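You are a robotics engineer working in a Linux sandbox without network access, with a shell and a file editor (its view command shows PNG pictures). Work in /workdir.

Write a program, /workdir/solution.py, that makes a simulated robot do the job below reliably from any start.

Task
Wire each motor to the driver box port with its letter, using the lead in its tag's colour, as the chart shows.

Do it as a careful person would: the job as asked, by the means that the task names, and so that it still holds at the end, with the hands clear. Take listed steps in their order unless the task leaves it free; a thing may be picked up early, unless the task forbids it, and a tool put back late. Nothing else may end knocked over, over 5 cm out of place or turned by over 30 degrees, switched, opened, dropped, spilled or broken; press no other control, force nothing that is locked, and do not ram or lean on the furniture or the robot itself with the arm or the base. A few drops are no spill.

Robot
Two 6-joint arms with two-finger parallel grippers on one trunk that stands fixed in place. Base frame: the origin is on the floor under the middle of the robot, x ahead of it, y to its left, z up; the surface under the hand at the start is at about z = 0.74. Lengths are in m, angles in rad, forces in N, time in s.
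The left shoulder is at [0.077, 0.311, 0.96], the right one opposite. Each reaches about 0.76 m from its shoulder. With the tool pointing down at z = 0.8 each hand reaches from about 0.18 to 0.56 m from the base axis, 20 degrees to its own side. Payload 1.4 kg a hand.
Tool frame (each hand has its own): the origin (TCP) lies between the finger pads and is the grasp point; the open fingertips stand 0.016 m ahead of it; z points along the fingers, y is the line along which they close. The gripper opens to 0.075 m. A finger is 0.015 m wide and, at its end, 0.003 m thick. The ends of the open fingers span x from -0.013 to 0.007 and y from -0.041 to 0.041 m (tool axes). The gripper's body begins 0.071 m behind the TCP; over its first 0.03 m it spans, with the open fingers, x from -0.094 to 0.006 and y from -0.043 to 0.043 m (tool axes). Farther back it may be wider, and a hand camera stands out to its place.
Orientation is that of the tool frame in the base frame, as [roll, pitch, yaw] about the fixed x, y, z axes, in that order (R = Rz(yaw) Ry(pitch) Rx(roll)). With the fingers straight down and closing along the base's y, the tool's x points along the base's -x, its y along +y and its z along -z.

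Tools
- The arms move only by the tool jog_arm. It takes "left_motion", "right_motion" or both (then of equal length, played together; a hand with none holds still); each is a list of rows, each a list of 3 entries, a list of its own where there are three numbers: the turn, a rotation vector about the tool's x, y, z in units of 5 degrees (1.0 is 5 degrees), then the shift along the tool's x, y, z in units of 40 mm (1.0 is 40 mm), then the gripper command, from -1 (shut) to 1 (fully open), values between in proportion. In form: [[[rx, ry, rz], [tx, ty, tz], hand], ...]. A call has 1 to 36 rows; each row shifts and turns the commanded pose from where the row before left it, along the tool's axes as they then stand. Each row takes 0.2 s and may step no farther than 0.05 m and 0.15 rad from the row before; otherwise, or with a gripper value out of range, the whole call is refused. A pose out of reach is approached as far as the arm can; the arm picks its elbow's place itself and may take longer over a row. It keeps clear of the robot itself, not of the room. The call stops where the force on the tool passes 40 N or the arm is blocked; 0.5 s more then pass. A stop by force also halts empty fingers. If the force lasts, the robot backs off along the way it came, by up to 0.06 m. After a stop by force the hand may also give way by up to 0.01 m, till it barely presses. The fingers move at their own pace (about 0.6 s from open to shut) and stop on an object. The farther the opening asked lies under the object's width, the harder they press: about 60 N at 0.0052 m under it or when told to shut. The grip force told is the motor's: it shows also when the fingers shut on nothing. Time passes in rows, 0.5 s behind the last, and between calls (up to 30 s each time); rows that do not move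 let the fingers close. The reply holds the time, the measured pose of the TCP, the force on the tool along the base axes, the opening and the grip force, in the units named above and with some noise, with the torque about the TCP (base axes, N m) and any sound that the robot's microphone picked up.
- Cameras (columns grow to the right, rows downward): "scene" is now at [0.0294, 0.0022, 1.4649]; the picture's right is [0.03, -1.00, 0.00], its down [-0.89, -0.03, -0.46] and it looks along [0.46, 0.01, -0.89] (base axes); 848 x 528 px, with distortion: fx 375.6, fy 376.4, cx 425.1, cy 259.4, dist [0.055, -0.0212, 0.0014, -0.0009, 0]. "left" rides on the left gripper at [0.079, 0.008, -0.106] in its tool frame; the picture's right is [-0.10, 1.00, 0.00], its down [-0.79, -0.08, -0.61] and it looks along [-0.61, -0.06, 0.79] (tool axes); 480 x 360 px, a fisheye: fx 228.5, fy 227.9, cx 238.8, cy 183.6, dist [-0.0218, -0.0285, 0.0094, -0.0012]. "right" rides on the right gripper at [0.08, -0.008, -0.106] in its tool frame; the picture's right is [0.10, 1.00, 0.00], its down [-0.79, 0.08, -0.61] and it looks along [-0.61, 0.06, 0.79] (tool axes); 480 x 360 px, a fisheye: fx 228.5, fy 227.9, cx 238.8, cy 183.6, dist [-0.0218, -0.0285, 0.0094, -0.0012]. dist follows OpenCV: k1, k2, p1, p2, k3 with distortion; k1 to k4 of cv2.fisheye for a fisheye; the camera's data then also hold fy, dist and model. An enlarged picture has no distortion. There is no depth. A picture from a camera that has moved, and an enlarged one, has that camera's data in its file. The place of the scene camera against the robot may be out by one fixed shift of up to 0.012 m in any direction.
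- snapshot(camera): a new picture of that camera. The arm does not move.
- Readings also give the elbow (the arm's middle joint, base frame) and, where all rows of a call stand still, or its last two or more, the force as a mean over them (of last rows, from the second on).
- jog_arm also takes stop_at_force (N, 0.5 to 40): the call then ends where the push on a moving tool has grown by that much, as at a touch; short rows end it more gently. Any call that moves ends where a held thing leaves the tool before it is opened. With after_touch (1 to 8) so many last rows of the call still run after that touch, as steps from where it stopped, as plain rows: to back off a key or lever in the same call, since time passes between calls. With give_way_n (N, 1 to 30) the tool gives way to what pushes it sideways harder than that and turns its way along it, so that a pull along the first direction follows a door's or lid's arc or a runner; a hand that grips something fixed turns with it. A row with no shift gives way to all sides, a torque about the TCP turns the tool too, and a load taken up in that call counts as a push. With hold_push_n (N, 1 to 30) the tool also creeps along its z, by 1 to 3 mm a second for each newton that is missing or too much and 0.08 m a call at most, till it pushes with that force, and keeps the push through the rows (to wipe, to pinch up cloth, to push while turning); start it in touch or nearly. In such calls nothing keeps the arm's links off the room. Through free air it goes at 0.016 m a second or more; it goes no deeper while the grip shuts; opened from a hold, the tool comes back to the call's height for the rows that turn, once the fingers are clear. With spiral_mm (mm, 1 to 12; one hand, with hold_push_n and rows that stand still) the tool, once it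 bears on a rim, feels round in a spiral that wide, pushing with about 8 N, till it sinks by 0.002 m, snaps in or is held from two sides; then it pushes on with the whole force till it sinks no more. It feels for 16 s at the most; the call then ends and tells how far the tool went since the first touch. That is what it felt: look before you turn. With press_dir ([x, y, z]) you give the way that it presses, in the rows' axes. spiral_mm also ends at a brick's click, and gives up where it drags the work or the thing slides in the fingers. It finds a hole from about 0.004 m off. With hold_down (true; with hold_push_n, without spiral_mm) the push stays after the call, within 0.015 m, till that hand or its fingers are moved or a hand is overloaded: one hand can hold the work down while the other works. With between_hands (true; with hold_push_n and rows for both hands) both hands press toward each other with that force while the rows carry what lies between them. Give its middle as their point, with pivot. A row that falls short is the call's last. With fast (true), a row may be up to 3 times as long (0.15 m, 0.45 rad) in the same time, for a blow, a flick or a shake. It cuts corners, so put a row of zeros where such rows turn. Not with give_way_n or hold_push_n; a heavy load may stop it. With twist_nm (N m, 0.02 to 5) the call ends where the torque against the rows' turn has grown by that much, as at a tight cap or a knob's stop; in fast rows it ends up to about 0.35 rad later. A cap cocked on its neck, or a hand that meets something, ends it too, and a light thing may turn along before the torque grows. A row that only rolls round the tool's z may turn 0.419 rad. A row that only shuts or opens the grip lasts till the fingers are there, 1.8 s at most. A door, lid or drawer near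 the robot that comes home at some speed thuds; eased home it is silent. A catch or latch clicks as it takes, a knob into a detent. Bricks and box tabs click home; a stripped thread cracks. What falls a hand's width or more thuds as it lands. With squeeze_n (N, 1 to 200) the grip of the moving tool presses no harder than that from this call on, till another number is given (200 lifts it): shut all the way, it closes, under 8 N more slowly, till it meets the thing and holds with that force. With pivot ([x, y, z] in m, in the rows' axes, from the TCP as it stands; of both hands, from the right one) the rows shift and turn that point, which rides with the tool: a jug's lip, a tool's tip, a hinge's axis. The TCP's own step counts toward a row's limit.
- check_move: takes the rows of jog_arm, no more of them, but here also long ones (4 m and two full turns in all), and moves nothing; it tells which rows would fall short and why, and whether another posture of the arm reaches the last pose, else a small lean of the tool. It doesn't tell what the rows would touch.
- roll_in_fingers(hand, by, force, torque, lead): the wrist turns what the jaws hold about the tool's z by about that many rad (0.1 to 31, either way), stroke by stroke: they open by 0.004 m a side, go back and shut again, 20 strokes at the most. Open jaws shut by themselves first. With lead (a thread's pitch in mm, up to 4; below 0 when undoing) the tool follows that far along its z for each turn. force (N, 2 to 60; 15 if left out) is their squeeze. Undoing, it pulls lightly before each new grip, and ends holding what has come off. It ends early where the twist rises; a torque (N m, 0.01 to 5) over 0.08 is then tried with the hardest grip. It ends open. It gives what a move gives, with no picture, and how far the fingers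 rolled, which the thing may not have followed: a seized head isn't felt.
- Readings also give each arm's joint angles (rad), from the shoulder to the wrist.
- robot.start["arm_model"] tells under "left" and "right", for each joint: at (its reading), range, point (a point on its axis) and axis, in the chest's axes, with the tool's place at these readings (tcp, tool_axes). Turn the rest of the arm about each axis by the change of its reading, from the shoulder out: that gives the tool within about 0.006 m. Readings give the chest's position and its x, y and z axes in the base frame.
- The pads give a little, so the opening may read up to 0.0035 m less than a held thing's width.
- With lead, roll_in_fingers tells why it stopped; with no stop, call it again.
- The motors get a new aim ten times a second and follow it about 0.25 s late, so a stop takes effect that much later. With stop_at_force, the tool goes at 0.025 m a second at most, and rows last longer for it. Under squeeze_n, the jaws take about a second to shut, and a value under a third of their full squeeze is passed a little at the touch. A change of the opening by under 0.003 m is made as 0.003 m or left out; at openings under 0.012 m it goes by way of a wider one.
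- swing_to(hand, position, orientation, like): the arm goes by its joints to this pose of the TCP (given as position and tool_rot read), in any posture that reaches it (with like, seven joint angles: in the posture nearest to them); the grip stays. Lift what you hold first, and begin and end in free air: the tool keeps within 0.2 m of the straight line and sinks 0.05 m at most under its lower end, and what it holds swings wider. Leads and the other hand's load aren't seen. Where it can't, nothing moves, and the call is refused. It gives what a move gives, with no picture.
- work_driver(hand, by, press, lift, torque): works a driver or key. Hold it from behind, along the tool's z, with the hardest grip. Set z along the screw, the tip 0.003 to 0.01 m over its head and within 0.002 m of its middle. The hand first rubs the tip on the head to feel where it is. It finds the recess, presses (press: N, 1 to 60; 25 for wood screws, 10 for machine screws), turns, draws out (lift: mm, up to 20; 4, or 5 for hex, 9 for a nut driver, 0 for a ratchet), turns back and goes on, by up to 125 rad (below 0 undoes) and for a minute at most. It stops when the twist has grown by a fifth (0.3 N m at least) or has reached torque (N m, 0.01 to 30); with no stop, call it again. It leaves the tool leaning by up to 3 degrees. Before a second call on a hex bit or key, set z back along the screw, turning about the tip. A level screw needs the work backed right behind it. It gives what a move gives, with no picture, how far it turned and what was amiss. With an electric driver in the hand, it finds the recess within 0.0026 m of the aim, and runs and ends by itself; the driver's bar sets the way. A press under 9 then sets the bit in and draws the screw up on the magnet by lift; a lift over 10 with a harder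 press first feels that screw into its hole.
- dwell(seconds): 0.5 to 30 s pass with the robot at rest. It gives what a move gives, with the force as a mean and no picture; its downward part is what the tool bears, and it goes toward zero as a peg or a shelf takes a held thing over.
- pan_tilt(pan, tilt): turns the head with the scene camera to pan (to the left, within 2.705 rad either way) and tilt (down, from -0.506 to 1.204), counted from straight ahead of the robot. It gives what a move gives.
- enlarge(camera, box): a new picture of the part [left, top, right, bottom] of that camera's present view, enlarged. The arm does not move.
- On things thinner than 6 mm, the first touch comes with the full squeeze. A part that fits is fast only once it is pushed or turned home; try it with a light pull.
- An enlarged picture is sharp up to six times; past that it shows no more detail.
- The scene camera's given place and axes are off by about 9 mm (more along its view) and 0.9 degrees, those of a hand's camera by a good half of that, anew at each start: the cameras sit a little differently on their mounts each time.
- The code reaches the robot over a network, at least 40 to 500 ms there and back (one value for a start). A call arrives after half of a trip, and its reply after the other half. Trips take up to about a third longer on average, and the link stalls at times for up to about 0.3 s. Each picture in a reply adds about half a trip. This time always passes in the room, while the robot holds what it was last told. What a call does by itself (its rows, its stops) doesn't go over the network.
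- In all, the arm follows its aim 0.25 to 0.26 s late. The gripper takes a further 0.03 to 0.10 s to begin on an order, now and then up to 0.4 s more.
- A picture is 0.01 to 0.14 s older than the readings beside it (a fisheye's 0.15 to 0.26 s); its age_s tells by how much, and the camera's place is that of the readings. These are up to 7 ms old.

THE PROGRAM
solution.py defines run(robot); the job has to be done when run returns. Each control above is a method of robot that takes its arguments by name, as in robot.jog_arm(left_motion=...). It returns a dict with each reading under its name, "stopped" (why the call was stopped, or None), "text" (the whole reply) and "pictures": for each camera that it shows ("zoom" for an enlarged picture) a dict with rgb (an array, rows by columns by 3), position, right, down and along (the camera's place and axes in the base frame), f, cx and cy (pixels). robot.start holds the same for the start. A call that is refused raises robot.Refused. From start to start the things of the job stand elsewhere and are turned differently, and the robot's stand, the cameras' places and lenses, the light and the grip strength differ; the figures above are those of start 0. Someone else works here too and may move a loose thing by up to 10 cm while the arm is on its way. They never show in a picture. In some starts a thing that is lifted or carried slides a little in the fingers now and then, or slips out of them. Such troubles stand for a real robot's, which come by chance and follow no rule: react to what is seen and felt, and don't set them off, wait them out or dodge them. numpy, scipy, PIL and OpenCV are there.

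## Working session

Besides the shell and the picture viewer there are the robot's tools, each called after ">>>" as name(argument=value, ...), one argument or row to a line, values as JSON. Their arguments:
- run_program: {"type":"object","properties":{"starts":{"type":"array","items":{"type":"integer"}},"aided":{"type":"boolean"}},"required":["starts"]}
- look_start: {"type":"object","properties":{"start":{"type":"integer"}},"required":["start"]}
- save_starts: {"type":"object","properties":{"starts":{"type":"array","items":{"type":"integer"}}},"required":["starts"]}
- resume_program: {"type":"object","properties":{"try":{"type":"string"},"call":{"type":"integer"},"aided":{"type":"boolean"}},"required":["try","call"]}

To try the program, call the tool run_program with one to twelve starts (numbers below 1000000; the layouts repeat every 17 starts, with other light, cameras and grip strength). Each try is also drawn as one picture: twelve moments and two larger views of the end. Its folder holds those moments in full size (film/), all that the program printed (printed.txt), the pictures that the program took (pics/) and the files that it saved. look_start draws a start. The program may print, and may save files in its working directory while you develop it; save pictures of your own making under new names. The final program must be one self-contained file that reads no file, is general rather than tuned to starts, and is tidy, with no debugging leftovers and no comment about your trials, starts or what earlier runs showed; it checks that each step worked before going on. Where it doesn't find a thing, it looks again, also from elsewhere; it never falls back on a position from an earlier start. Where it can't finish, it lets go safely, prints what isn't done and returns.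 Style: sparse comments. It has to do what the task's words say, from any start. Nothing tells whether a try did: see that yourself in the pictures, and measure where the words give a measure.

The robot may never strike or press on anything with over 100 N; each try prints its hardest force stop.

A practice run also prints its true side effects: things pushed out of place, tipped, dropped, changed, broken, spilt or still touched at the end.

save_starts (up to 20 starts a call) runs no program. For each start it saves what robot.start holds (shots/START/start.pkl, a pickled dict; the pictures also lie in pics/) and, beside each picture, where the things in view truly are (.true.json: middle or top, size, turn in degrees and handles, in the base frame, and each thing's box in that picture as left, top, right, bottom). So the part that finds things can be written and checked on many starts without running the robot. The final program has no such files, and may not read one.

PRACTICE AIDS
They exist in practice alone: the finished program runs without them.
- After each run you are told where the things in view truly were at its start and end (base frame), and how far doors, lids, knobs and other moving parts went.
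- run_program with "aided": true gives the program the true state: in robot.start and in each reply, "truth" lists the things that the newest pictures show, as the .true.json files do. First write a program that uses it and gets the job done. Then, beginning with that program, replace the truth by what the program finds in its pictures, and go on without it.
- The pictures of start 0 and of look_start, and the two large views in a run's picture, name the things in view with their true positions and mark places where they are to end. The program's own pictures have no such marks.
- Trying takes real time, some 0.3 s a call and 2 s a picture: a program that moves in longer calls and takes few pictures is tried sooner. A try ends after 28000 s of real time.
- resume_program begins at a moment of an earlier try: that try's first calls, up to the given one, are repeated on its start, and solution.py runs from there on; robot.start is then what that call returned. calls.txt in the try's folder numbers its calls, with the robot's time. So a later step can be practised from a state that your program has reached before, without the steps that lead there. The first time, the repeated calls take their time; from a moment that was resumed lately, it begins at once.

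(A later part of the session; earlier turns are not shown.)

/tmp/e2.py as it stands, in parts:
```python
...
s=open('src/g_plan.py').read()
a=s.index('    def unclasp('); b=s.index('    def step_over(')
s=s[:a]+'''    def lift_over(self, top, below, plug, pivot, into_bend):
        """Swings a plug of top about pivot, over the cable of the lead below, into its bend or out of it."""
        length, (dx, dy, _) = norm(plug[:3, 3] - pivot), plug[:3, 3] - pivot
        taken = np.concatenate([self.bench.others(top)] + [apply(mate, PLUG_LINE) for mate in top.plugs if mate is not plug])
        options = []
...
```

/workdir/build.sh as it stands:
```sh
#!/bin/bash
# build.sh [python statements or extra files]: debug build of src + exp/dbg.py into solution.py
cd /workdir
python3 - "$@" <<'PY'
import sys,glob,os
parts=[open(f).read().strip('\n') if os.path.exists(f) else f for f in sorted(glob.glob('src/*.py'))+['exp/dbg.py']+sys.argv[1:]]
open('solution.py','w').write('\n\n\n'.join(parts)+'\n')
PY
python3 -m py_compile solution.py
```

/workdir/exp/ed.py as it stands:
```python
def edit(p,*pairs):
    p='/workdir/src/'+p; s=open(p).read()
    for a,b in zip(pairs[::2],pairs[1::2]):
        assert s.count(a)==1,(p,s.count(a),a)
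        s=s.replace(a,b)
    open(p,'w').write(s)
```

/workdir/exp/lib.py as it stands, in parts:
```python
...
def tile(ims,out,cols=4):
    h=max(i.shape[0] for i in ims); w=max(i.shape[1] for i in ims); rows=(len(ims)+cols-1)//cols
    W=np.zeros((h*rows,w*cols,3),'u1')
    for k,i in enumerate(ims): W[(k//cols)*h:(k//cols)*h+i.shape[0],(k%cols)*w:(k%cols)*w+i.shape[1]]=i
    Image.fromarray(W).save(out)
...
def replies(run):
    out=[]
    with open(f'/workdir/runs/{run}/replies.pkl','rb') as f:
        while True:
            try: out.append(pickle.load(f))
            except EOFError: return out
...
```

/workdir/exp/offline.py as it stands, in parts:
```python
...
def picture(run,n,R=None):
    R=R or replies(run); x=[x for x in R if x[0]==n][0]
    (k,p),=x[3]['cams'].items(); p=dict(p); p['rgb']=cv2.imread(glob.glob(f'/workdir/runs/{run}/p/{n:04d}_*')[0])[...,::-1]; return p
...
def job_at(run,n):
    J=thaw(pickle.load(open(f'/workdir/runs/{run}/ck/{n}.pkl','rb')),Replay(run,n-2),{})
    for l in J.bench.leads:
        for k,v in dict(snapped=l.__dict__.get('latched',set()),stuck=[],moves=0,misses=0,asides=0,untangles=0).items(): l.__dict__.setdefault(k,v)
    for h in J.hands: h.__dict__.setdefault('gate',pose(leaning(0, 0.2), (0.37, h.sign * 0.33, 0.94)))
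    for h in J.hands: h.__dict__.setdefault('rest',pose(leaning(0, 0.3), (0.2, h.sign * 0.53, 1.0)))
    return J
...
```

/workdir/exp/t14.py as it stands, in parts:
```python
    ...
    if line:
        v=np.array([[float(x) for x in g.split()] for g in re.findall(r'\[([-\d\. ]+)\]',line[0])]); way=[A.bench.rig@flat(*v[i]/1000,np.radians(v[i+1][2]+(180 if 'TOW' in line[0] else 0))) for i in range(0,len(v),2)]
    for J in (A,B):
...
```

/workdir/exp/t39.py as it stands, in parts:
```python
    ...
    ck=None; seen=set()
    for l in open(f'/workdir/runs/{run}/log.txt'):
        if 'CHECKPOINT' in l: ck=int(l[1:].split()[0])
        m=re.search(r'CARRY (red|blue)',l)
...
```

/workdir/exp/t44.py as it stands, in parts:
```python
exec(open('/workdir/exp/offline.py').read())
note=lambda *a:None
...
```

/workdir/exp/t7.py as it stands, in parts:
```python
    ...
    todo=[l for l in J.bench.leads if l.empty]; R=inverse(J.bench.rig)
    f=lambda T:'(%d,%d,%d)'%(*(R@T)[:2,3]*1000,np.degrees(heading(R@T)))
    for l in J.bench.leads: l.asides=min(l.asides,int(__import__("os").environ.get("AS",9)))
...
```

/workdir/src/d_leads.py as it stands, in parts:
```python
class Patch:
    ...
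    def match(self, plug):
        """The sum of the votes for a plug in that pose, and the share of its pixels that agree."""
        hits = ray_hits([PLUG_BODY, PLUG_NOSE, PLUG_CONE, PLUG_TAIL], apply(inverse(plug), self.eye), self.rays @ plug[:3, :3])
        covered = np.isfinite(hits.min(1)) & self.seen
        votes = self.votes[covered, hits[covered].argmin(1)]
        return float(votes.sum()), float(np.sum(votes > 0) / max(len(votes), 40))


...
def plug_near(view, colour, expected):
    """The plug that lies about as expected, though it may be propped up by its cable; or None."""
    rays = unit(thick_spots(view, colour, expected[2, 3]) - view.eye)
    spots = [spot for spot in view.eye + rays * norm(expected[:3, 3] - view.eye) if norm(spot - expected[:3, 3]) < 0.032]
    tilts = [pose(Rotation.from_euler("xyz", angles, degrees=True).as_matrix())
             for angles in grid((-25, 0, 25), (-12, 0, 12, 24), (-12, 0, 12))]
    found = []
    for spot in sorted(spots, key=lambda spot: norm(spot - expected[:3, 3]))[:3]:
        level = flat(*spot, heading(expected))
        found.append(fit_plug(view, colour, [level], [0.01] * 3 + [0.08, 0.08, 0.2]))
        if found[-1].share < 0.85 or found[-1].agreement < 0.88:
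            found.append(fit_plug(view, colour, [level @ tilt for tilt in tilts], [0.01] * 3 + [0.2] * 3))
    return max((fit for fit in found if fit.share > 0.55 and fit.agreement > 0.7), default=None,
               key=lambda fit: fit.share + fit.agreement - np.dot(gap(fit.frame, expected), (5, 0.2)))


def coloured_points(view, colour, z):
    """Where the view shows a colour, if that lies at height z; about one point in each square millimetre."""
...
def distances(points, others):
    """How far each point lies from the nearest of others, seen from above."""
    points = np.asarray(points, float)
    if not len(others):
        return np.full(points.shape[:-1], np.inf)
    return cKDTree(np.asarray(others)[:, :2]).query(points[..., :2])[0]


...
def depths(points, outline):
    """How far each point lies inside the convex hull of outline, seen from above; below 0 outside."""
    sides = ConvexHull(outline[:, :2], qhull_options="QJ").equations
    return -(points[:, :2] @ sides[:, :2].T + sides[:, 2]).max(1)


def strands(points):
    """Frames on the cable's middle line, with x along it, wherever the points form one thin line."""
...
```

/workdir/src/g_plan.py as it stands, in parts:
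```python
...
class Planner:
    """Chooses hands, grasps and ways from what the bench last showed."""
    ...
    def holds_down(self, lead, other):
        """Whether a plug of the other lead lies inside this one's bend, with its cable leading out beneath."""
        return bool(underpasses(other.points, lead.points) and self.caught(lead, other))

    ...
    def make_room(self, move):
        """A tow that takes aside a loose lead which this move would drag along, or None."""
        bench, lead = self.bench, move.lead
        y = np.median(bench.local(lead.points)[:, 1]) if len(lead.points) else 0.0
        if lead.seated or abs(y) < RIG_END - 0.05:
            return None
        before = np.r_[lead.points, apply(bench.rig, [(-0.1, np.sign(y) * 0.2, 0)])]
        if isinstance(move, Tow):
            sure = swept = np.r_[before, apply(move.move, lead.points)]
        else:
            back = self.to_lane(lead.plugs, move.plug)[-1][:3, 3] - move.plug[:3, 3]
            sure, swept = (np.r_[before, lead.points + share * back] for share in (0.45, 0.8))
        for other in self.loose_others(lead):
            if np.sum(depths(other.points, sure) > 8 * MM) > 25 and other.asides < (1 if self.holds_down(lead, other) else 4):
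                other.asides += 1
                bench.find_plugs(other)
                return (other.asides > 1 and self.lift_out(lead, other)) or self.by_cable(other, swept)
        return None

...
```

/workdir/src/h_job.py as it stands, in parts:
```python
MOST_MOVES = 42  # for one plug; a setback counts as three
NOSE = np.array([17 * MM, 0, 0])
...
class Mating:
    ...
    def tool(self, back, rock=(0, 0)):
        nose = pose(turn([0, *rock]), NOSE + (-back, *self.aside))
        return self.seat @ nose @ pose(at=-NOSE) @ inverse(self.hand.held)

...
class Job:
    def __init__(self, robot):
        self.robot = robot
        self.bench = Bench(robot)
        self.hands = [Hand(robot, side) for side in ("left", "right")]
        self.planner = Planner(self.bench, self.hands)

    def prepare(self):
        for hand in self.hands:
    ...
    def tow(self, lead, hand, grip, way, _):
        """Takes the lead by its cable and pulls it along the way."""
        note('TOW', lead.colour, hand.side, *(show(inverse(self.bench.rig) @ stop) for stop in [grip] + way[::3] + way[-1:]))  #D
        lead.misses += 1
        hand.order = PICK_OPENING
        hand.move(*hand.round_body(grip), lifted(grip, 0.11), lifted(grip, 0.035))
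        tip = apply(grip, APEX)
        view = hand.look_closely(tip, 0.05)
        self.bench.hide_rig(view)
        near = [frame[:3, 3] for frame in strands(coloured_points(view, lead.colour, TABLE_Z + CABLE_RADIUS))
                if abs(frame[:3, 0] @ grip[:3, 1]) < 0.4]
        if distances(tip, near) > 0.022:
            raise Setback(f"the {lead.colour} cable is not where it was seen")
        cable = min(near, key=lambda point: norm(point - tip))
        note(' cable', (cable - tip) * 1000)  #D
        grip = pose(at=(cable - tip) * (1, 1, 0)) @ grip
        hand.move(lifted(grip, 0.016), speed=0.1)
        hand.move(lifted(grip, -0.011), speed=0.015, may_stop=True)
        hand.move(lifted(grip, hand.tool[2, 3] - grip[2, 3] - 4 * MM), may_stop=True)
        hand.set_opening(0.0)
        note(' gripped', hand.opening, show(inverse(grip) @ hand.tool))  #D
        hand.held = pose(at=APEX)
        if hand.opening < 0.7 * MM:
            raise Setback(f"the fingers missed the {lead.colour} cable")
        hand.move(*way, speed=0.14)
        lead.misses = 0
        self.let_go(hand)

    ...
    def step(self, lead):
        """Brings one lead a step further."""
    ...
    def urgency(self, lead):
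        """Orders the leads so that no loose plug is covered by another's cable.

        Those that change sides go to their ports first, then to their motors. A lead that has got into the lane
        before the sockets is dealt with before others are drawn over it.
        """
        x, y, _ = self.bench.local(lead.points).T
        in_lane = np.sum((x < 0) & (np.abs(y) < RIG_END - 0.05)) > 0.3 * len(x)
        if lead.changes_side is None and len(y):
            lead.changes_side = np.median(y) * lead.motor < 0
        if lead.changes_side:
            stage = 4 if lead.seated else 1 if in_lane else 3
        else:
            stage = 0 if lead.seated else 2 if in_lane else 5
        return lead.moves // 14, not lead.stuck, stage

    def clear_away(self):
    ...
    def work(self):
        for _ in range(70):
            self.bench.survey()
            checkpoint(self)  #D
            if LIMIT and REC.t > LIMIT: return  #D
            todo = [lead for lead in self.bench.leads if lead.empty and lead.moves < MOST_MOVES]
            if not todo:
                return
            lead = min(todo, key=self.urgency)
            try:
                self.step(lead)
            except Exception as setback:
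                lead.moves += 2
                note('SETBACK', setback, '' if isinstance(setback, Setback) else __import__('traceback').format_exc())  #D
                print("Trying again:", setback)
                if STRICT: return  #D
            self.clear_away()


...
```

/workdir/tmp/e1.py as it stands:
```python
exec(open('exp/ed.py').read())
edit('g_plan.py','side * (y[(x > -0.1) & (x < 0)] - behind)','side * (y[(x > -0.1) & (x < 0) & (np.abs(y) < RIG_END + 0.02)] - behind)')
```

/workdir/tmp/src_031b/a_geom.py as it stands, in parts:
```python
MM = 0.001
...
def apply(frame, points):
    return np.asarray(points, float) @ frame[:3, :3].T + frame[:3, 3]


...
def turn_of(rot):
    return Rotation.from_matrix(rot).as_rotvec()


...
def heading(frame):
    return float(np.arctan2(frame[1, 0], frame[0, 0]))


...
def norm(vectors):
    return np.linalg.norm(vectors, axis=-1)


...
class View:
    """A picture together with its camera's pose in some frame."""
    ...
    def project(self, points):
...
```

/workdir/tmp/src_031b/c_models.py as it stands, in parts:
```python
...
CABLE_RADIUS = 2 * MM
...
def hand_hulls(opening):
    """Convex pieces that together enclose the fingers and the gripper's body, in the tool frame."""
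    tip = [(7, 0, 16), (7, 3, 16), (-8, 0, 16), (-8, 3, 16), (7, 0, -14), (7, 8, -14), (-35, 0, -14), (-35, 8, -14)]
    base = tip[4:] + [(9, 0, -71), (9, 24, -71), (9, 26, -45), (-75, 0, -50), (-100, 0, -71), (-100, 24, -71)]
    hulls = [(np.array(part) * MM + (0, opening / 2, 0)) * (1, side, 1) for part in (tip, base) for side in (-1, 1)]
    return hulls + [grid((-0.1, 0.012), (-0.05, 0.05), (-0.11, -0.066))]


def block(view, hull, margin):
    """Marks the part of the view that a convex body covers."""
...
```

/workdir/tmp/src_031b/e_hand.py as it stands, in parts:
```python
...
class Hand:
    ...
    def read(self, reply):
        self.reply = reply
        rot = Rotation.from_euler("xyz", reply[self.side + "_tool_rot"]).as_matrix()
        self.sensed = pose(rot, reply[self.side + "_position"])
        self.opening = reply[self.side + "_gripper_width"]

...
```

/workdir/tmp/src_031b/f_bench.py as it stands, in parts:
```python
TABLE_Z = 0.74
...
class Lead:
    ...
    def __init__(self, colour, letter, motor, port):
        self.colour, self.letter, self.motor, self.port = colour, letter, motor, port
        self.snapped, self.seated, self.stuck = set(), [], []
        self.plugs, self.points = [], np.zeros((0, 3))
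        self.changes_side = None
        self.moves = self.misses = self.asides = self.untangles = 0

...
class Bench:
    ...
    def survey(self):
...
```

>>> run_program(
  starts=[306,307,311,312,329,316,333,319,320,321,322,315],
)

```text
start 306: the program ran to its end; ended at 544 s after 397 calls; force stops 0; side effects: none; picture: runs/032_start306/film.png
truly, at the start (base frame, m): red lead middle [0.499, -0.289, 0.743]; red plug middle [0.603, -0.268, 0.746], turned -101.0 degrees; red plug middle [0.591, -0.327, 0.746], turned -101.0 degrees; yellow lead middle [0.294, 0.44, 0.743]; yellow plug middle [0.398, 0.441, 0.746], turned -106.0 degrees; yellow plug middle [0.381, 0.383, 0.746], turned -106.0 degrees; green lead middle [0.346, -0.424, 0.743]; green plug middle [0.449, -0.434, 0.746], turned -79.0 degrees; green plug middle [0.437, -0.376, 0.746], turned -79.0 degrees; blue lead middle [0.473, 0.343, 0.743]; blue plug middle [0.576, 0.326, 0.746], turned -116.0 degrees
truly, at the end (base frame, m): red lead middle [0.362, 0.116, 0.759]; red plug middle [0.447, 0.22, 0.776], turned -90.0 degrees; red plug middle [0.447, 0.019, 0.776], turned -91.0 degrees; yellow lead middle [0.35, 0.097, 0.759]; yellow plug middle [0.447, 0.142, 0.776], turned -90.0 degrees; yellow plug middle [0.447, 0.057, 0.776], turned -90.0 degrees; green lead middle [0.35, -0.099, 0.758]; green plug middle [0.447, -0.142, 0.775], turned -90.0 degrees; green plug middle [0.447, -0.057, 0.776], turned -90.0 degrees; blue lead middle [0.362, -0.12, 0.759]; blue plug middle [0.447, -0.22, 0.776], turned -90.0 degrees; blue plug middle [0.447, -0.019, 0.776], turned -90.0 degrees

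start 307: the program ran to its end; ended at 406 s after 360 calls; force stops 0; side effects: none; picture: runs/032_start307/film.png
truly, at the start (base frame, m): red lead middle [0.463, -0.404, 0.743]; red plug middle [0.565, -0.389, 0.746], turned -65.0 degrees; yellow lead middle [0.264, 0.36, 0.742]; yellow plug middle [0.356, 0.408, 0.746], turned -79.0 degrees; yellow plug middle [0.367, 0.349, 0.746], turned -79.0 degrees; green lead middle [0.306, -0.51, 0.743]; green plug middle [0.409, -0.5, 0.746], turned -68.0 degrees; green plug middle [0.386, -0.444, 0.747], turned -68.0 degrees; blue lead middle [0.46, 0.27, 0.743]; blue plug middle [0.564, 0.264, 0.746], turned -76.0 degrees; blue plug middle [0.55, 0.322, 0.746], turned -76.0 degrees
truly, at the end (base frame, m): red lead middle [0.362, 0.069, 0.759]; red plug middle [0.447, 0.17, 0.776], turned -90.0 degrees; red plug middle [0.447, -0.031, 0.776], turned -91.0 degrees; yellow lead middle [0.35, 0.05, 0.759]; yellow plug middle [0.447, 0.092, 0.776], turned -90.0 degrees; yellow plug middle [0.447, 0.007, 0.776], turned -90.0 degrees; green lead middle [0.35, -0.149, 0.759]; green plug middle [0.447, -0.192, 0.776], turned -90.0 degrees; green plug middle [0.447, -0.107, 0.776], turned -90.0 degrees; blue lead middle [0.362, -0.17, 0.759]; blue plug middle [0.447, -0.27, 0.776], turned -91.0 degrees; blue plug middle [0.447, -0.069, 0.776], turned -90.0 degrees

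start 311: the program ran to its end; ended at 439 s after 408 calls; force stops 0; side effects: none; picture: runs/032_start311/film.png
truly, at the start (base frame, m): red lead middle [0.615, -0.292, 0.743]; red plug middle [0.72, -0.279, 0.746], turned -104.0 degrees; red plug middle [0.705, -0.337, 0.746], turned -104.0 degrees; yellow lead middle [0.446, 0.443, 0.743]; yellow plug middle [0.537, 0.492, 0.746], turned -79.0 degrees; yellow plug middle [0.549, 0.433, 0.746], turned -79.0 degrees; green lead middle [0.342, -0.455, 0.743]; green plug middle [0.443, -0.43, 0.746], turned -59.0 degrees; green plug middle [0.412, -0.379, 0.746], turned -59.0 degrees; blue lead middle [0.61, 0.38, 0.743]; blue plug middle [0.681, 0.306, 0.746], turned -121.0 degrees; blue plug middle [0.712, 0.358, 0.746], turned -121.0 degrees
truly, at the end (base frame, m): red lead middle [0.412, 0.116, 0.758]; red plug middle [0.497, 0.22, 0.776], turned -90.0 degrees; red plug middle [0.497, 0.019, 0.776], turned -91.0 degrees; yellow lead middle [0.4, 0.1, 0.759]; yellow plug middle [0.497, 0.142, 0.776], turned -90.0 degrees; yellow plug middle [0.496, 0.057, 0.776], turned -91.0 degrees; green lead middle [0.4, -0.099, 0.759]; green plug middle [0.497, -0.142, 0.776], turned -90.0 degrees; green plug middle [0.497, -0.057, 0.776], turned -90.0 degrees; blue lead middle [0.412, -0.121, 0.759]; blue plug middle [0.497, -0.22, 0.776], turned -90.0 degrees; blue plug middle [0.497, -0.019, 0.776], turned -90.0 degrees

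start 312: the program ran to its end; ended at 471 s after 413 calls; force stops 0; side effects: none; picture: runs/032_start312/film.png
truly, at the start (base frame, m): red lead middle [0.512, -0.297, 0.744]; red plug middle [0.609, -0.266, 0.746], turned -89.0 degrees; red plug middle [0.613, -0.318, 0.746], turned -85.0 degrees; yellow lead middle [0.446, 0.399, 0.743]; yellow plug middle [0.526, 0.465, 0.746], turned -68.0 degrees; yellow plug middle [0.549, 0.409, 0.746], turned -68.0 degrees; green lead middle [0.484, -0.358, 0.744]; green plug middle [0.556, -0.432, 0.746], turned -119.0 degrees; green plug middle [0.586, -0.379, 0.747], turned -118.0 degrees; blue lead middle [0.558, 0.284, 0.743]; blue plug middle [0.664, 0.265, 0.746], turned -75.0 degrees; blue plug middle [0.649, 0.322, 0.746], turned -75.0 degrees
truly, at the end (base frame, m): red lead middle [0.412, 0.12, 0.758]; red plug middle [0.497, 0.22, 0.776], turned -90.0 degrees; red plug middle [0.497, 0.02, 0.776], turned -92.0 degrees; yellow lead middle [0.4, 0.099, 0.759]; yellow plug middle [0.497, 0.142, 0.776], turned -90.0 degrees; yellow plug middle [0.497, 0.057, 0.776], turned -90.0 degrees; green lead middle [0.4, -0.099, 0.759]; green plug middle [0.497, -0.142, 0.776], turned -90.0 degrees; green plug middle [0.497, -0.057, 0.776], turned -90.0 degrees; blue lead middle [0.412, -0.115, 0.759]; blue plug middle [0.497, -0.22, 0.776], turned -90.0 degrees; blue plug middle [0.497, -0.019, 0.776], turned -90.0 degrees

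start 329: the program ran to its end; ended at 453 s after 411 calls; force stops 0; side effects: none; picture: runs/032_start329/film.png
truly, at the start (base frame, m): red lead middle [0.512, -0.297, 0.744]; red plug middle [0.609, -0.265, 0.746], turned -89.0 degrees; red plug middle [0.613, -0.318, 0.746], turned -85.0 degrees; yellow lead middle [0.446, 0.4, 0.743]; yellow plug middle [0.526, 0.465, 0.746], turned -68.0 degrees; yellow plug middle [0.549, 0.409, 0.746], turned -68.0 degrees; green lead middle [0.484, -0.358, 0.744]; green plug middle [0.556, -0.432, 0.746], turned -119.0 degrees; green plug middle [0.586, -0.379, 0.747], turned -118.0 degrees; blue lead middle [0.558, 0.285, 0.743]; blue plug middle [0.664, 0.265, 0.746], turned -75.0 degrees; blue plug middle [0.649, 0.323, 0.746], turned -75.0 degrees
truly, at the end (base frame, m): red lead middle [0.412, 0.119, 0.758]; red plug middle [0.497, 0.22, 0.776], turned -90.0 degrees; red plug middle [0.497, 0.019, 0.776], turned -90.0 degrees; yellow lead middle [0.4, 0.1, 0.759]; yellow plug middle [0.497, 0.142, 0.776], turned -90.0 degrees; yellow plug middle [0.497, 0.057, 0.776], turned -90.0 degrees; green lead middle [0.4, -0.099, 0.758]; green plug middle [0.497, -0.142, 0.776], turned -90.0 degrees; green plug middle [0.497, -0.057, 0.776], turned -90.0 degrees; blue lead middle [0.412, -0.115, 0.759]; blue plug middle [0.497, -0.22, 0.776], turned -90.0 degrees; blue plug middle [0.497, -0.019, 0.776], turned -89.0 degrees

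start 316: the program ran to its end; ended at 607 s after 489 calls; force stops 0; side effects: none; picture: runs/032_start316/film.png
truly, at the start (base frame, m): red lead middle [0.567, -0.348, 0.743]; red plug middle [0.663, -0.306, 0.746], turned -119.0 degrees; red plug middle [0.633, -0.358, 0.746], turned -119.0 degrees; yellow lead middle [0.41, 0.277, 0.743]; yellow plug middle [0.493, 0.341, 0.746], turned -70.0 degrees; yellow plug middle [0.514, 0.284, 0.746], turned -70.0 degrees; green lead middle [0.464, -0.456, 0.743]; green plug middle [0.522, -0.541, 0.746], turned -129.0 degrees; green plug middle [0.56, -0.494, 0.746], turned -129.0 degrees; blue lead middle [0.511, 0.161, 0.744]; blue plug middle [0.563, 0.072, 0.746], turned -88.0 degrees; blue plug middle [0.561, 0.132, 0.746], turned -88.0 degrees
truly, at the end (base frame, m): red lead middle [0.368, 0.004, 0.759]; red plug middle [0.447, 0.12, 0.776], turned -89.0 degrees; red plug middle [0.447, -0.081, 0.775], turned -90.0 degrees; yellow lead middle [0.35, 0.001, 0.759]; yellow plug middle [0.447, 0.042, 0.776], turned -90.0 degrees; yellow plug middle [0.447, -0.043, 0.776], turned -90.0 degrees; green lead middle [0.35, -0.201, 0.759]; green plug middle [0.447, -0.242, 0.776], turned -90.0 degrees; green plug middle [0.447, -0.157, 0.776], turned -90.0 degrees; blue lead middle [0.375, -0.201, 0.761]; blue plug middle [0.447, -0.32, 0.776], turned -90.0 degrees; blue plug middle [0.446, -0.121, 0.776], turned -86.0 degrees
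Trying again: the fingers do not get around the red plug

start 333: the program ran to its end; ended at 1294 s after 988 calls; force stops 0; side effects: none; picture: runs/032_start333/film.png
truly, at the start (base frame, m): red lead middle [0.567, -0.348, 0.743]; red plug middle [0.663, -0.306, 0.746], turned -119.0 degrees; red plug middle [0.633, -0.358, 0.746], turned -119.0 degrees; yellow lead middle [0.41, 0.277, 0.743]; yellow plug middle [0.493, 0.341, 0.746], turned -70.0 degrees; yellow plug middle [0.514, 0.284, 0.746], turned -70.0 degrees; green lead middle [0.464, -0.456, 0.743]; green plug middle [0.522, -0.541, 0.746], turned -129.0 degrees; green plug middle [0.56, -0.494, 0.746], turned -129.0 degrees; blue lead middle [0.511, 0.161, 0.744]; blue plug middle [0.563, 0.072, 0.746], turned -88.0 degrees; blue plug middle [0.561, 0.132, 0.746], turned -88.0 degrees
truly, at the end (base frame, m): red lead middle [0.378, -0.006, 0.76]; red plug middle [0.447, 0.119, 0.776], turned -89.0 degrees; red plug middle [0.447, -0.081, 0.776], turned -90.0 degrees; yellow lead middle [0.35, 0.0, 0.758]; yellow plug middle [0.447, 0.042, 0.776], turned -90.0 degrees; yellow plug middle [0.446, -0.042, 0.776], turned -93.0 degrees; green lead middle [0.35, -0.203, 0.759]; green plug middle [0.447, -0.242, 0.776], turned -90.0 degrees; green plug middle [0.447, -0.158, 0.776], turned -88.0 degrees; blue lead middle [0.308, 0.002, 0.745]; blue plug middle [0.358, -0.122, 0.746], turned -98.0 degrees; blue plug middle [0.379, 0.093, 0.746], turned -11.0 degrees
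Trying again: the yellow cable is not where it was seen
Trying again: the yellow cable is not where it was seen
Trying again: the yellow cable is not where it was seen
Not done: motor E is not wired to port E with the blue lead.

start 319: the program ran to its end; ended at 435 s after 386 calls; force stops 0; side effects: none; picture: runs/032_start319/film.png
truly, at the start (base frame, m): red lead middle [0.447, -0.259, 0.744]; red plug middle [0.554, -0.269, 0.746], turned -120.0 degrees; red plug middle [0.523, -0.321, 0.746], turned -120.0 degrees; yellow lead middle [0.373, 0.372, 0.743]; yellow plug middle [0.476, 0.377, 0.746], turned -104.0 degrees; yellow plug middle [0.461, 0.319, 0.746], turned -104.0 degrees; green lead middle [0.425, -0.487, 0.743]; green plug middle [0.526, -0.465, 0.746], turned -61.0 degrees; green plug middle [0.497, -0.413, 0.746], turned -61.0 degrees; blue lead middle [0.591, 0.332, 0.743]; blue plug middle [0.683, 0.283, 0.746], turned -101.0 degrees; blue plug middle [0.695, 0.342, 0.746], turned -101.0 degrees
truly, at the end (base frame, m): red lead middle [0.363, 0.113, 0.76]; red plug middle [0.447, 0.22, 0.776], turned -90.0 degrees; red plug middle [0.447, 0.019, 0.776], turned -91.0 degrees; yellow lead middle [0.35, 0.099, 0.759]; yellow plug middle [0.447, 0.142, 0.776], turned -90.0 degrees; yellow plug middle [0.446, 0.057, 0.776], turned -90.0 degrees; green lead middle [0.35, -0.099, 0.759]; green plug middle [0.447, -0.142, 0.776], turned -90.0 degrees; green plug middle [0.447, -0.057, 0.776], turned -90.0 degrees; blue lead middle [0.362, -0.119, 0.759]; blue plug middle [0.447, -0.22, 0.776], turned -91.0 degrees; blue plug middle [0.447, -0.019, 0.776], turned -90.0 degrees

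start 320: the program ran to its end; ended at 481 s after 372 calls; force stops 0; side effects: none; picture: runs/032_start320/film.png
truly, at the start (base frame, m): red lead middle [0.467, -0.358, 0.743]; red plug middle [0.544, -0.335, 0.746], turned -62.0 degrees; red plug middle [0.572, -0.388, 0.746], turned -62.0 degrees; yellow lead middle [0.449, 0.45, 0.743]; yellow plug middle [0.552, 0.44, 0.746], turned -113.0 degrees; yellow plug middle [0.529, 0.384, 0.746], turned -113.0 degrees; green lead middle [0.318, -0.424, 0.743]; green plug middle [0.421, -0.431, 0.746], turned -77.0 degrees; green plug middle [0.407, -0.372, 0.747], turned -77.0 degrees; blue lead middle [0.585, 0.286, 0.743]; blue plug middle [0.687, 0.269, 0.746], turned -83.0 degrees; blue plug middle [0.679, 0.329, 0.746], turned -83.0 degrees
truly, at the end (base frame, m): red lead middle [0.366, 0.13, 0.759]; red plug middle [0.446, 0.219, 0.776], turned -88.0 degrees; red plug middle [0.447, 0.019, 0.776], turned -90.0 degrees; yellow lead middle [0.35, 0.101, 0.759]; yellow plug middle [0.447, 0.142, 0.776], turned -91.0 degrees; yellow plug middle [0.447, 0.057, 0.776], turned -90.0 degrees; green lead middle [0.35, -0.099, 0.759]; green plug middle [0.447, -0.142, 0.776], turned -90.0 degrees; green plug middle [0.447, -0.057, 0.776], turned -90.0 degrees; blue lead middle [0.362, -0.12, 0.759]; blue plug middle [0.447, -0.22, 0.776], turned -90.0 degrees; blue plug middle [0.447, -0.019, 0.776], turned -90.0 degrees

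start 321: the program ran to its end; ended at 517 s after 443 calls; force stops 0; side effects: none; picture: runs/032_start321/film.png
truly, at the start (base frame, m): red lead middle [0.537, -0.317, 0.744]; red plug middle [0.613, -0.248, 0.746], turned -64.0 degrees; red plug middle [0.639, -0.302, 0.746], turned -64.0 degrees; yellow lead middle [0.436, 0.363, 0.743]; yellow plug middle [0.54, 0.366, 0.746], turned -105.0 degrees; yellow plug middle [0.524, 0.308, 0.746], turned -105.0 degrees; green lead middle [0.485, -0.355, 0.743]; green plug middle [0.586, -0.373, 0.746], turned -83.0 degrees; green plug middle [0.579, -0.313, 0.746], turned -83.0 degrees; blue lead middle [0.566, 0.351, 0.745]; blue plug middle [0.667, 0.321, 0.746], turned -84.0 degrees; blue plug middle [0.66, 0.381, 0.746], turned -84.0 degrees
truly, at the end (base frame, m): red lead middle [0.412, 0.119, 0.759]; red plug middle [0.497, 0.22, 0.776], turned -90.0 degrees; red plug middle [0.497, 0.019, 0.776], turned -90.0 degrees; yellow lead middle [0.4, 0.098, 0.759]; yellow plug middle [0.497, 0.142, 0.776], turned -90.0 degrees; yellow plug middle [0.497, 0.057, 0.776], turned -90.0 degrees; green lead middle [0.4, -0.1, 0.759]; green plug middle [0.497, -0.142, 0.776], turned -90.0 degrees; green plug middle [0.497, -0.057, 0.776], turned -90.0 degrees; blue lead middle [0.412, -0.116, 0.757]; blue plug middle [0.497, -0.22, 0.776], turned -90.0 degrees; blue plug middle [0.497, -0.019, 0.776], turned -90.0 degrees

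start 322: the program ran to its end; ended at 505 s after 430 calls; force stops 0; side effects: none; picture: runs/032_start322/film.png
truly, at the start (base frame, m): red lead middle [0.499, -0.329, 0.744]; red plug middle [0.607, -0.307, 0.746], turned -116.0 degrees; red plug middle [0.58, -0.361, 0.746], turned -116.0 degrees; yellow lead middle [0.362, 0.322, 0.744]; yellow plug middle [0.464, 0.32, 0.746], turned -108.0 degrees; yellow plug middle [0.448, 0.263, 0.747], turned -110.0 degrees; green lead middle [0.485, -0.4, 0.743]; green plug middle [0.559, -0.472, 0.746], turned -118.0 degrees; green plug middle [0.586, -0.419, 0.746], turned -118.0 degrees; blue lead middle [0.431, 0.287, 0.743]; blue plug middle [0.516, 0.229, 0.746], turned -107.0 degrees; blue plug middle [0.535, 0.286, 0.746], turned -108.0 degrees
truly, at the end (base frame, m): red lead middle [0.366, 0.058, 0.759]; red plug middle [0.447, 0.17, 0.776], turned -90.0 degrees; red plug middle [0.447, -0.031, 0.776], turned -90.0 degrees; yellow lead middle [0.35, 0.048, 0.758]; yellow plug middle [0.447, 0.092, 0.775], turned -90.0 degrees; yellow plug middle [0.447, 0.007, 0.776], turned -90.0 degrees; green lead middle [0.35, -0.148, 0.759]; green plug middle [0.447, -0.192, 0.776], turned -90.0 degrees; green plug middle [0.447, -0.107, 0.776], turned -90.0 degrees; blue lead middle [0.362, -0.17, 0.758]; blue plug middle [0.447, -0.27, 0.776], turned -90.0 degrees; blue plug middle [0.447, -0.069, 0.776], turned -90.0 degrees

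start 315: the program ran to its end; ended at 589 s after 412 calls; force stops 0; side effects: none; picture: runs/032_start315/film.png
truly, at the start (base frame, m): red lead middle [0.594, -0.165, 0.743]; red plug middle [0.686, -0.107, 0.746], turned -100.0 degrees; red plug middle [0.676, -0.166, 0.746], turned -100.0 degrees; yellow lead middle [0.316, 0.508, 0.742]; yellow plug middle [0.419, 0.515, 0.746], turned -104.0 degrees; yellow plug middle [0.405, 0.456, 0.746], turned -104.0 degrees; green lead middle [0.397, -0.348, 0.743]; green plug middle [0.5, -0.341, 0.746], turned -70.0 degrees; green plug middle [0.479, -0.285, 0.746], turned -70.0 degrees; blue lead middle [0.411, 0.404, 0.743]; blue plug middle [0.514, 0.403, 0.746], turned -74.0 degrees; blue plug middle [0.497, 0.461, 0.746], turned -74.0 degrees
truly, at the end (base frame, m): red lead middle [0.416, 0.208, 0.759]; red plug middle [0.497, 0.32, 0.776], turned -90.0 degrees; red plug middle [0.497, 0.119, 0.776], turned -92.0 degrees; yellow lead middle [0.4, 0.199, 0.759]; yellow plug middle [0.497, 0.242, 0.776], turned -90.0 degrees; yellow plug middle [0.497, 0.157, 0.776], turned -90.0 degrees; green lead middle [0.4, 0.001, 0.759]; green plug middle [0.497, -0.042, 0.776], turned -90.0 degrees; green plug middle [0.497, 0.043, 0.776], turned -90.0 degrees; blue lead middle [0.412, -0.02, 0.759]; blue plug middle [0.497, -0.12, 0.776], turned -90.0 degrees; blue plug middle [0.497, 0.081, 0.776], turned -90.0 degrees
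```

```bash
cd /workdir && cp -r src tmp/src_032 && cat > exp/steps.py <<'E'
import sys,re
# steps.py RUN [lo hi]: one line per step
run=sys.argv[1]; lo,hi=(int(sys.argv[2]),int(sys.argv[3])) if len(sys.argv)>2 else (0,9999)
ck=0
for l in open(f'/workdir/runs/{run}/log.txt'):
    if not l.startswith('['): continue
    if 'CHECKPOINT' in l: ck=int(l[1:].split()[0])
    if not lo<=ck<=hi: continue
    m=re.match(r'\[\d+ (\S+)\] (CARRY \w+ \w+ \S+|TOW \w+ \w+)(.*)',l)
    if m:
        v=[[float(x) for x in g.split()] for g in re.findall(r'\[([-\d\. ]+)\]',m[3])]
        f=lambda i:'(%d,%d,%d)'%(v[i][0],v[i][1],v[i+1][2])
        print(ck,m[2][:26].replace(' None',''),f(0)+'>'+f(len(v)-2))
    elif 'SETBACK' in l: print('   !',l.split('SETBACK')[1][:90].strip())
E
python3 exp/steps.py 032_start333 0 620; python3 exp/steps.py 032_start316
```

```text
17 TOW green right (-24,-304,-172)>(-125,-446,-120)
32 TOW red right (72,-305,180)>(-125,-377,171)
46 TOW red right (-130,-376,159)>(-156,-334,140)
60 TOW red right (-152,-293,-144)>(-143,-244,-163)
74 CARRY red right (8,-289,-65)>(-80,66,45)
91 TOW red right (-139,-73,-115)>(-164,-30,-140)
105 CARRY red right 0.019 (-63,-133,-75)>(-58,19,0)
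148 TOW yellow left (-88,332,176)>(-195,572,107)
163 TOW blue left (36,330,179)>(-32,448,-175)
177 TOW blue left (-35,433,-170)>(-73,466,-167)
191 TOW yellow left (-153,589,156)>(-200,573,173)
   ! the yellow cable is not where it was seen
198 TOW yellow left (-153,589,156)>(-200,573,173)
   ! the yellow cable is not where it was seen
205 TOW yellow left (-153,589,156)>(-200,573,173)
   ! the yellow cable is not where it was seen
212 CARRY blue left (18,315,18)>(-80,-66,-45)
230 TOW blue left (-136,67,121)>(-160,24,145)
244 CARRY red left 0.22 (-58,70,1)>(-58,220,0)
285 TOW blue right (-131,229,-79)>(-197,115,-17)
300 CARRY yellow left 0.057 (-123,419,-63)>(-58,57,0)
334 CARRY yellow left 0.142000 (-115,272,66)>(-58,142,0)
367 CARRY green right -0.057 (22,-403,10)>(-58,-57,0)
402 CARRY green right -0.14200 (-108,-259,-65)>(-58,-142,0)
434 CARRY blue left (-70,43,14)>(-105,-6,-25)
457 CARRY blue left (-94,15,1)>(-80,-26,-25)
478 CARRY blue right (-75,-21,-2)>(-105,-26,-45)
512 CARRY blue right (-101,-24,-11)>(-65,-46,0)
529 TOW blue left (-184,82,110)>(-209,125,92)
543 CARRY blue right (-76,-17,8)>(-105,-26,-45)
577 CARRY red right 0.019 (-17,19,0)>(-17,19,0)
606 CARRY blue right (-91,-20,-5)>(-105,-26,-45)
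17 TOW green right (-25,-304,-169)>(-126,-446,-117)
32 TOW red right (69,-304,173)>(-127,-377,165)
46 TOW red right (-134,-338,-127)>(-159,-295,-143)
60 CARRY red right (4,-290,-48)>(-80,66,45)
78 TOW red right (-143,-67,-119)>(-167,-24,-145)
92 CARRY red right 0.019 (-69,-115,-68)>(-58,19,0)
133 TOW yellow left (-89,332,175)>(-195,572,107)
148 TOW blue left (36,330,179)>(-32,448,-175)
162 CARRY blue left (44,293,14)>(-80,-6,-45)
180 CARRY blue left (-78,2,-37)>(-105,-106,-45)
197 TOW blue left (-141,53,110)>(-179,85,105)
211 CARRY blue right -0.019 (-41,116,57)>(-58,-19,0)
247 CARRY red left 0.22 (-62,79,12)>(-58,220,0)
   ! the fingers do not get around the red plug
273 CARRY red left 0.22 (-61,99,24)>(-58,220,0)
310 CARRY blue right -0.22 (-116,-92,-35)>(-58,-220,0)
344 CARRY yellow left 0.057 (-124,423,-52)>(-58,57,0)
382 CARRY yellow right 0.14200 (-121,265,70)>(-58,142,0)
421 CARRY green right -0.057 (14,-383,18)>(-58,-57,0)
455 CARRY green right -0.14200 (-108,-264,-66)>(-58,-142,0)
```

```bash
cd /workdir && python3 exp/t14.py $(for c in 32 46 60 74 91 105 148 163 177 212 230 244; do echo 032_start333:$c; done) $(for c in 162 180 197 211; do echo 032_start316:$c; done) >/dev/null
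```

```text
(no output)
```

View /workdir/tmp/a.png

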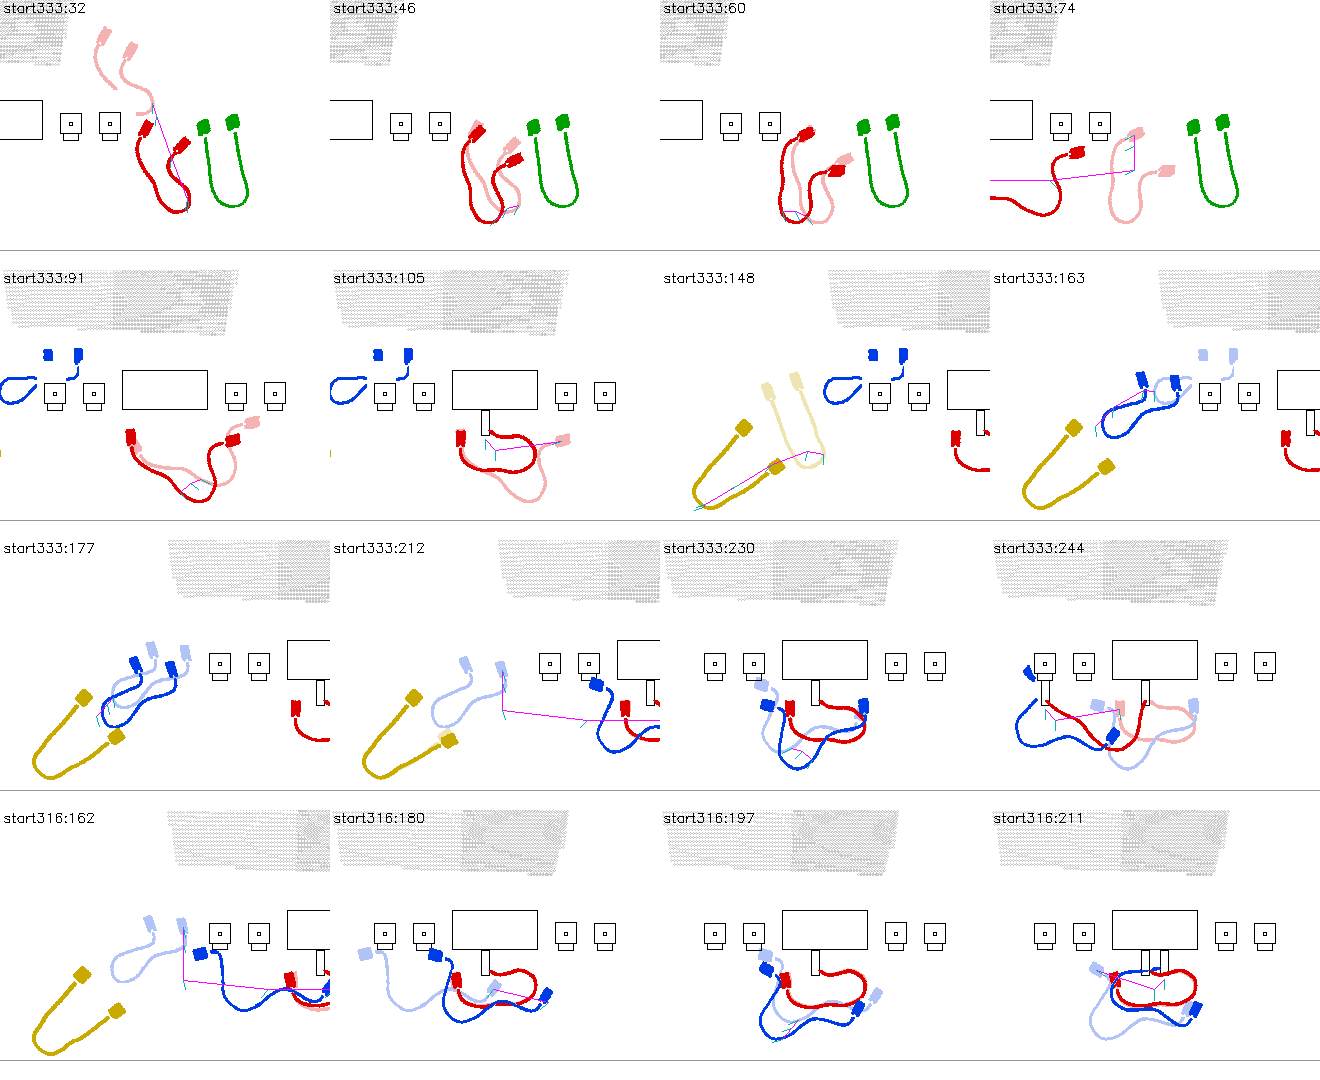

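```bash
cd /workdir && ls runs/032_start333/p | sed -n '/019[0-9]/p' | tr '\n' ' '; cat > exp/t45.py <<'E'
exec(open('/workdir/exp/offline.py').read())
note=lambda *a:None
run,ck,n='032_start333',191,int(sys.argv[1])
R=replies(run); J=job_at(run,ck); J.bench.survey(); h=J.hands[0]
x=[x for x in R if x[0]==n][0]; tool=x[4]['left'][1]
p=picture(run,n,R); v=View(p,tool@h.camera)
for hull in hand_hulls(0.032): block(v,apply(tool,hull),0.8*MM)
pts=coloured_points(v,'yellow',TABLE_Z+CABLE_RADIUS); st=strands(pts); tip=apply(J.bench.rig,(-0.153,0.589,0.002))
print(len(pts),len(st),distances(tip,pts),distances(tip,[s[:3,3] for s in st]),h.offset,np.degrees(turn_of(h.skew)))
print([ (np.round((s[:3,3]-tip)[:2]*1000).tolist(),round(np.degrees(heading(s)))) for s in st[::3]])
im=np.clip(v.rgb*1.3,0,255).astype('u1').copy()
for q in v.project(J.bench.leads[1].points[::10]): cv2.circle(im,tuple(int(a) for a in q),1,(255,0,255))
cv2.circle(im,tuple(int(a) for a in v.project(tip)),5,(0,255,255))
tile([im],'tmp/a.png',1)
E
python3 exp/t45.py 194 2>&1 | tail -3; grep -h " cable " runs/032_*/log.txt | grep -v SETBACK | sed -E 's/.*cable//' | python3 -c "
import sys,re,numpy as np
d=[np.hypot(*[float(x) for x in re.findall(r'[-\d.]+',l)[:2]]) for l in sys.stdin]; print(np.sort(d).round())"
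```

```text
0190_scene.jpg 0191_scene.jpg 0195_left.jpg 0197_scene.jpg 0198_scene.jpg     p=picture(run,n,R); v=View(p,tool@h.camera)
  File "<string>", line 9, in picture
ValueError: not enough values to unpack (expected 1, got 0)
[ 0.  1.  1.  1.  1.  2.  2.  2.  2.  2.  2.  2.  2.  3.  3.  3.  3.  4.
  4.  4.  4.  4.  5.  5.  5.  6.  6.  6.  7.  7. 10. 10. 11. 12. 14. 16.
 17. 18. 18.]
```

```bash
cd /workdir && python3 exp/t45.py 195 2>&1 | tail -3
```

```text
1441 109 0.021242172831860813 0.023674391576960076 [ 0.0111  0.0017 -0.004 ] [-4.9766  1.4796  1.4587]
[([-40.0, -11.0], 110), ([-41.0, -1.0], 88), ([-35.0, -20.0], 120), ([-40.0, -10.0], 110), ([-40.0, 5.0], 71), ([-32.0, -25.0], 124), ([-37.0, -16.0], 115), ([-32.0, 17.0], -136), ([-29.0, -30.0], 126), ([-30.0, 19.0], -139), ([-22.0, -42.0], 113), ([-27.0, -32.0], 125), ([-13.0, -60.0], 119), ([-19.0, -50.0], 113), ([-21.0, 25.0], -152), ([-10.0, -66.0], 123), ([-16.0, -56.0], 117), ([-7.0, -70.0], 127), ([-12.0, -62.0], 120), ([-4.0, -75.0], 130), ([-5.0, 28.0], 173), ([-0.0, -79.0], 130), ([-0.0, 28.0], 165), ([13.0, 20.0], 140), ([18.0, 15.0], 139), ([24.0, 11.0], 143), ([26.0, 9.0], 144), ([31.0, 6.0], 145), ([36.0, 2.0], 144), ([42.0, -2.0], 139), ([47.0, -7.0], 135), ([55.0, -15.0], 135), ([48.0, -8.0], 134), ([55.0, -15.0], 134), ([62.0, -22.0], 136), ([67.0, -27.0], 136), ([68.0, -27.0], 133)]
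```

View /workdir/tmp/a.png

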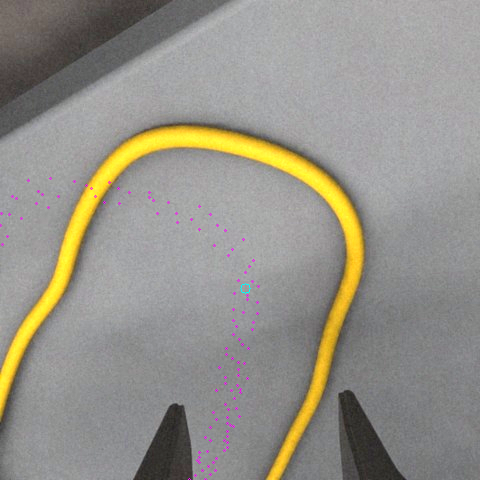

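```bash
cd /workdir && python3 - <<'E'
exec(open('exp/ed.py').read())
edit('d_leads.py','norm(spot - expected[:3, 3]) < 0.032]','norm(spot - expected[:3, 3]) < 0.036]')
edit('f_bench.py','self.moves = self.misses = self.asides = self.untangles = 0','self.moves = self.setbacks = self.misses = self.asides = self.untangles = 0')
edit('h_job.py','MOST_MOVES = 42  # for one plug; a setback counts as three','MOST_MOVES = 30  # for one plug',
'distances(tip, near) > 0.022','distances(tip, near) > 0.035',
'''        return lead.moves // 14, not lead.stuck, stage
''','''        return lead.setbacks // 6 + lead.moves // 18, not lead.stuck, stage, lead is not self.latest
''',
'''        Those that change sides go to their ports first, then to their motors. A lead that has got into the lane
        before the sockets is dealt with before others are drawn over it.
''','''        Those that change sides go to their ports first, then to their motors, the upper one first. A lead that
        has got into the lane before the sockets is dealt with before others are drawn over it.
''',
'''        self.planner = Planner(self.bench, self.hands)
''','''        self.planner = Planner(self.bench, self.hands)
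        self.latest = None
''',
'''            lead = min(todo, key=self.urgency)
            try:
                self.step(lead)
            except Exception as setback:
                lead.moves += 2
''','''            lead = self.latest = min(todo, key=self.urgency)
            try:
                self.step(lead)
                lead.setbacks = 0
            except Exception as setback:
                lead.setbacks += 1
''')
edit('g_plan.py','''            if np.sum(depths(other.points, sure) > 8 * MM) > 25 and other.asides < (1 if self.holds_down(lead, other) else 4):
''','''            in_the_way = np.sum(depths(other.points, sure) > 8 * MM) > 25
            if in_the_way and other.asides < (1 if self.holds_down(lead, other) else 4):
''')
E
sed -i 's/moves=0,misses=0/moves=0,setbacks=0,misses=0/; s/^    for h in J.hands: h.__dict__.setdefault(.gate/    J.__dict__.setdefault("latest",None)\n&/' exp/offline.py
for s in 306 307 311 312 329 319 320 321 322 315; do echo "== $s: $(python3 exp/steps.py 032_start$s | sed -E 's/^[0-9]+ //; s/ \(.*//; s/CARRY /C/; s/TOW /T/; s/ (left|right)//; s/(\.[0-9]{3})[0-9]+/\1/' | tr '\n' ' ')"; done; python3 exp/t35.py $(ls runs | grep 032_) | tail -12
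```

```text
== 306: Tred Cred Cred 0.019 Tyellow Cblue Cblue -0.019 Cred 0.22 Cblue -0.22 Cyellow 0.057 Cyellow 0.142 Cgreen -0.057 Cgreen -0.142 
== 307: Tgreen Cred Cred 0.019 Cblue Cblue -0.019 Cred 0.22 Cblue -0.22 Cyellow 0.057 Cyellow 0.142 Cgreen -0.057 Cgreen -0.142 
== 311: Tred Cred Cred 0.019 Tyellow Cblue Cblue -0.019 Cred 0.22 Cblue -0.22 Cyellow 0.057 Cyellow 0.142 Cgreen -0.057 Cgreen -0.142 
== 312: Cgreen Tgreen Cred Cred Cred Cred 0.019 Tblue Cblue Cblue -0.019 Cred 0.22 Cblue -0.22 Cyellow 0.057 Cyellow 0.142 Cgreen -0.057 Cgreen -0.142 
== 329: Cgreen Tgreen Cred Cred Cred Cred 0.019 Tblue Cblue Cblue -0.019 Cred 0.22 Cblue -0.22 Cyellow 0.057 Cyellow 0.142 Cgreen -0.057 Cgreen -0.142 
== 319: Tred Cred Cred 0.019 Tyellow Cblue Cblue -0.019 Cred 0.22 Cblue -0.22 Cyellow Cyellow 0.057 Cyellow 0.142 Cgreen -0.057 Cgreen -0.142 
== 320: Tgreen Cred Cred 0.019 Tblue Cblue Cblue -0.019 Cred 0.22 Cblue -0.22 Cyellow 0.057 Cyellow 0.142 Cgreen -0.057 Cgreen -0.142 
== 321: Tgreen Cred Cred Cred Cred 0.019 Tyellow Cblue Cblue Cblue Cblue -0.019 Cred 0.22 Cblue -0.22 Cyellow 0.057 Cyellow 0.142 Cgreen -0.057 Cgreen -0.142 
== 322: Tgreen Tred Tred Cred Cred 0.019 Tyellow Cblue Cyellow Cblue Cblue -0.019 Cred 0.22 Cblue -0.22 Cyellow 0.057 Cyellow 0.142 Cgreen -0.057 Cgreen -0.142 
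== 315: Tred Cred Cred 0.019 Cblue Cblue -0.019 Cred 0.22 Cblue -0.22 Cyellow 0.057 Cyellow 0.142 Cgreen -0.057 Cgreen -0.142 
0Traceback (most recent call last):
  File "/workdir/exp/t35.py", line 21, in <module>
    print(len(g)); print(np.percentile(g*[1,1,1,1,1,1,1,1,1000,1,1,1],[1,10,50,90,99],axis=0))
                                       ~^~~~~~~~~~~~~~~~~~~~~~~~~~~~~
ValueError: operands could not be broadcast together with shapes (0,) (12,) 
```

```bash
cd /workdir && ./build.sh "LIMIT=1300"; python3 exp/steps.py 032_start322 0 210 | tail -6; python3 exp/t14.py $(python3 exp/steps.py 032_start322 0 210 | tail -n +6 | head -4 | awk '{print "032_start322:"$1}') $(python3 exp/steps.py 032_start321 | head -9 | awk 'NR!=5{print "032_start321:"$1}') >/dev/null
```

```text
79 CARRY red right 0.019 (-39,-166,-50)>(-58,19,0)
113 TOW yellow left (-142,411,-173)>(-171,577,153)
127 CARRY blue left (2,310,-35)>(-80,180,-25)
144 CARRY yellow left (-139,316,-54)>(-198,300,-76)
163 CARRY blue left (-77,177,-53)>(-65,-66,25)
180 CARRY blue right -0.019 (-123,117,56)>(-58,-19,0)
```

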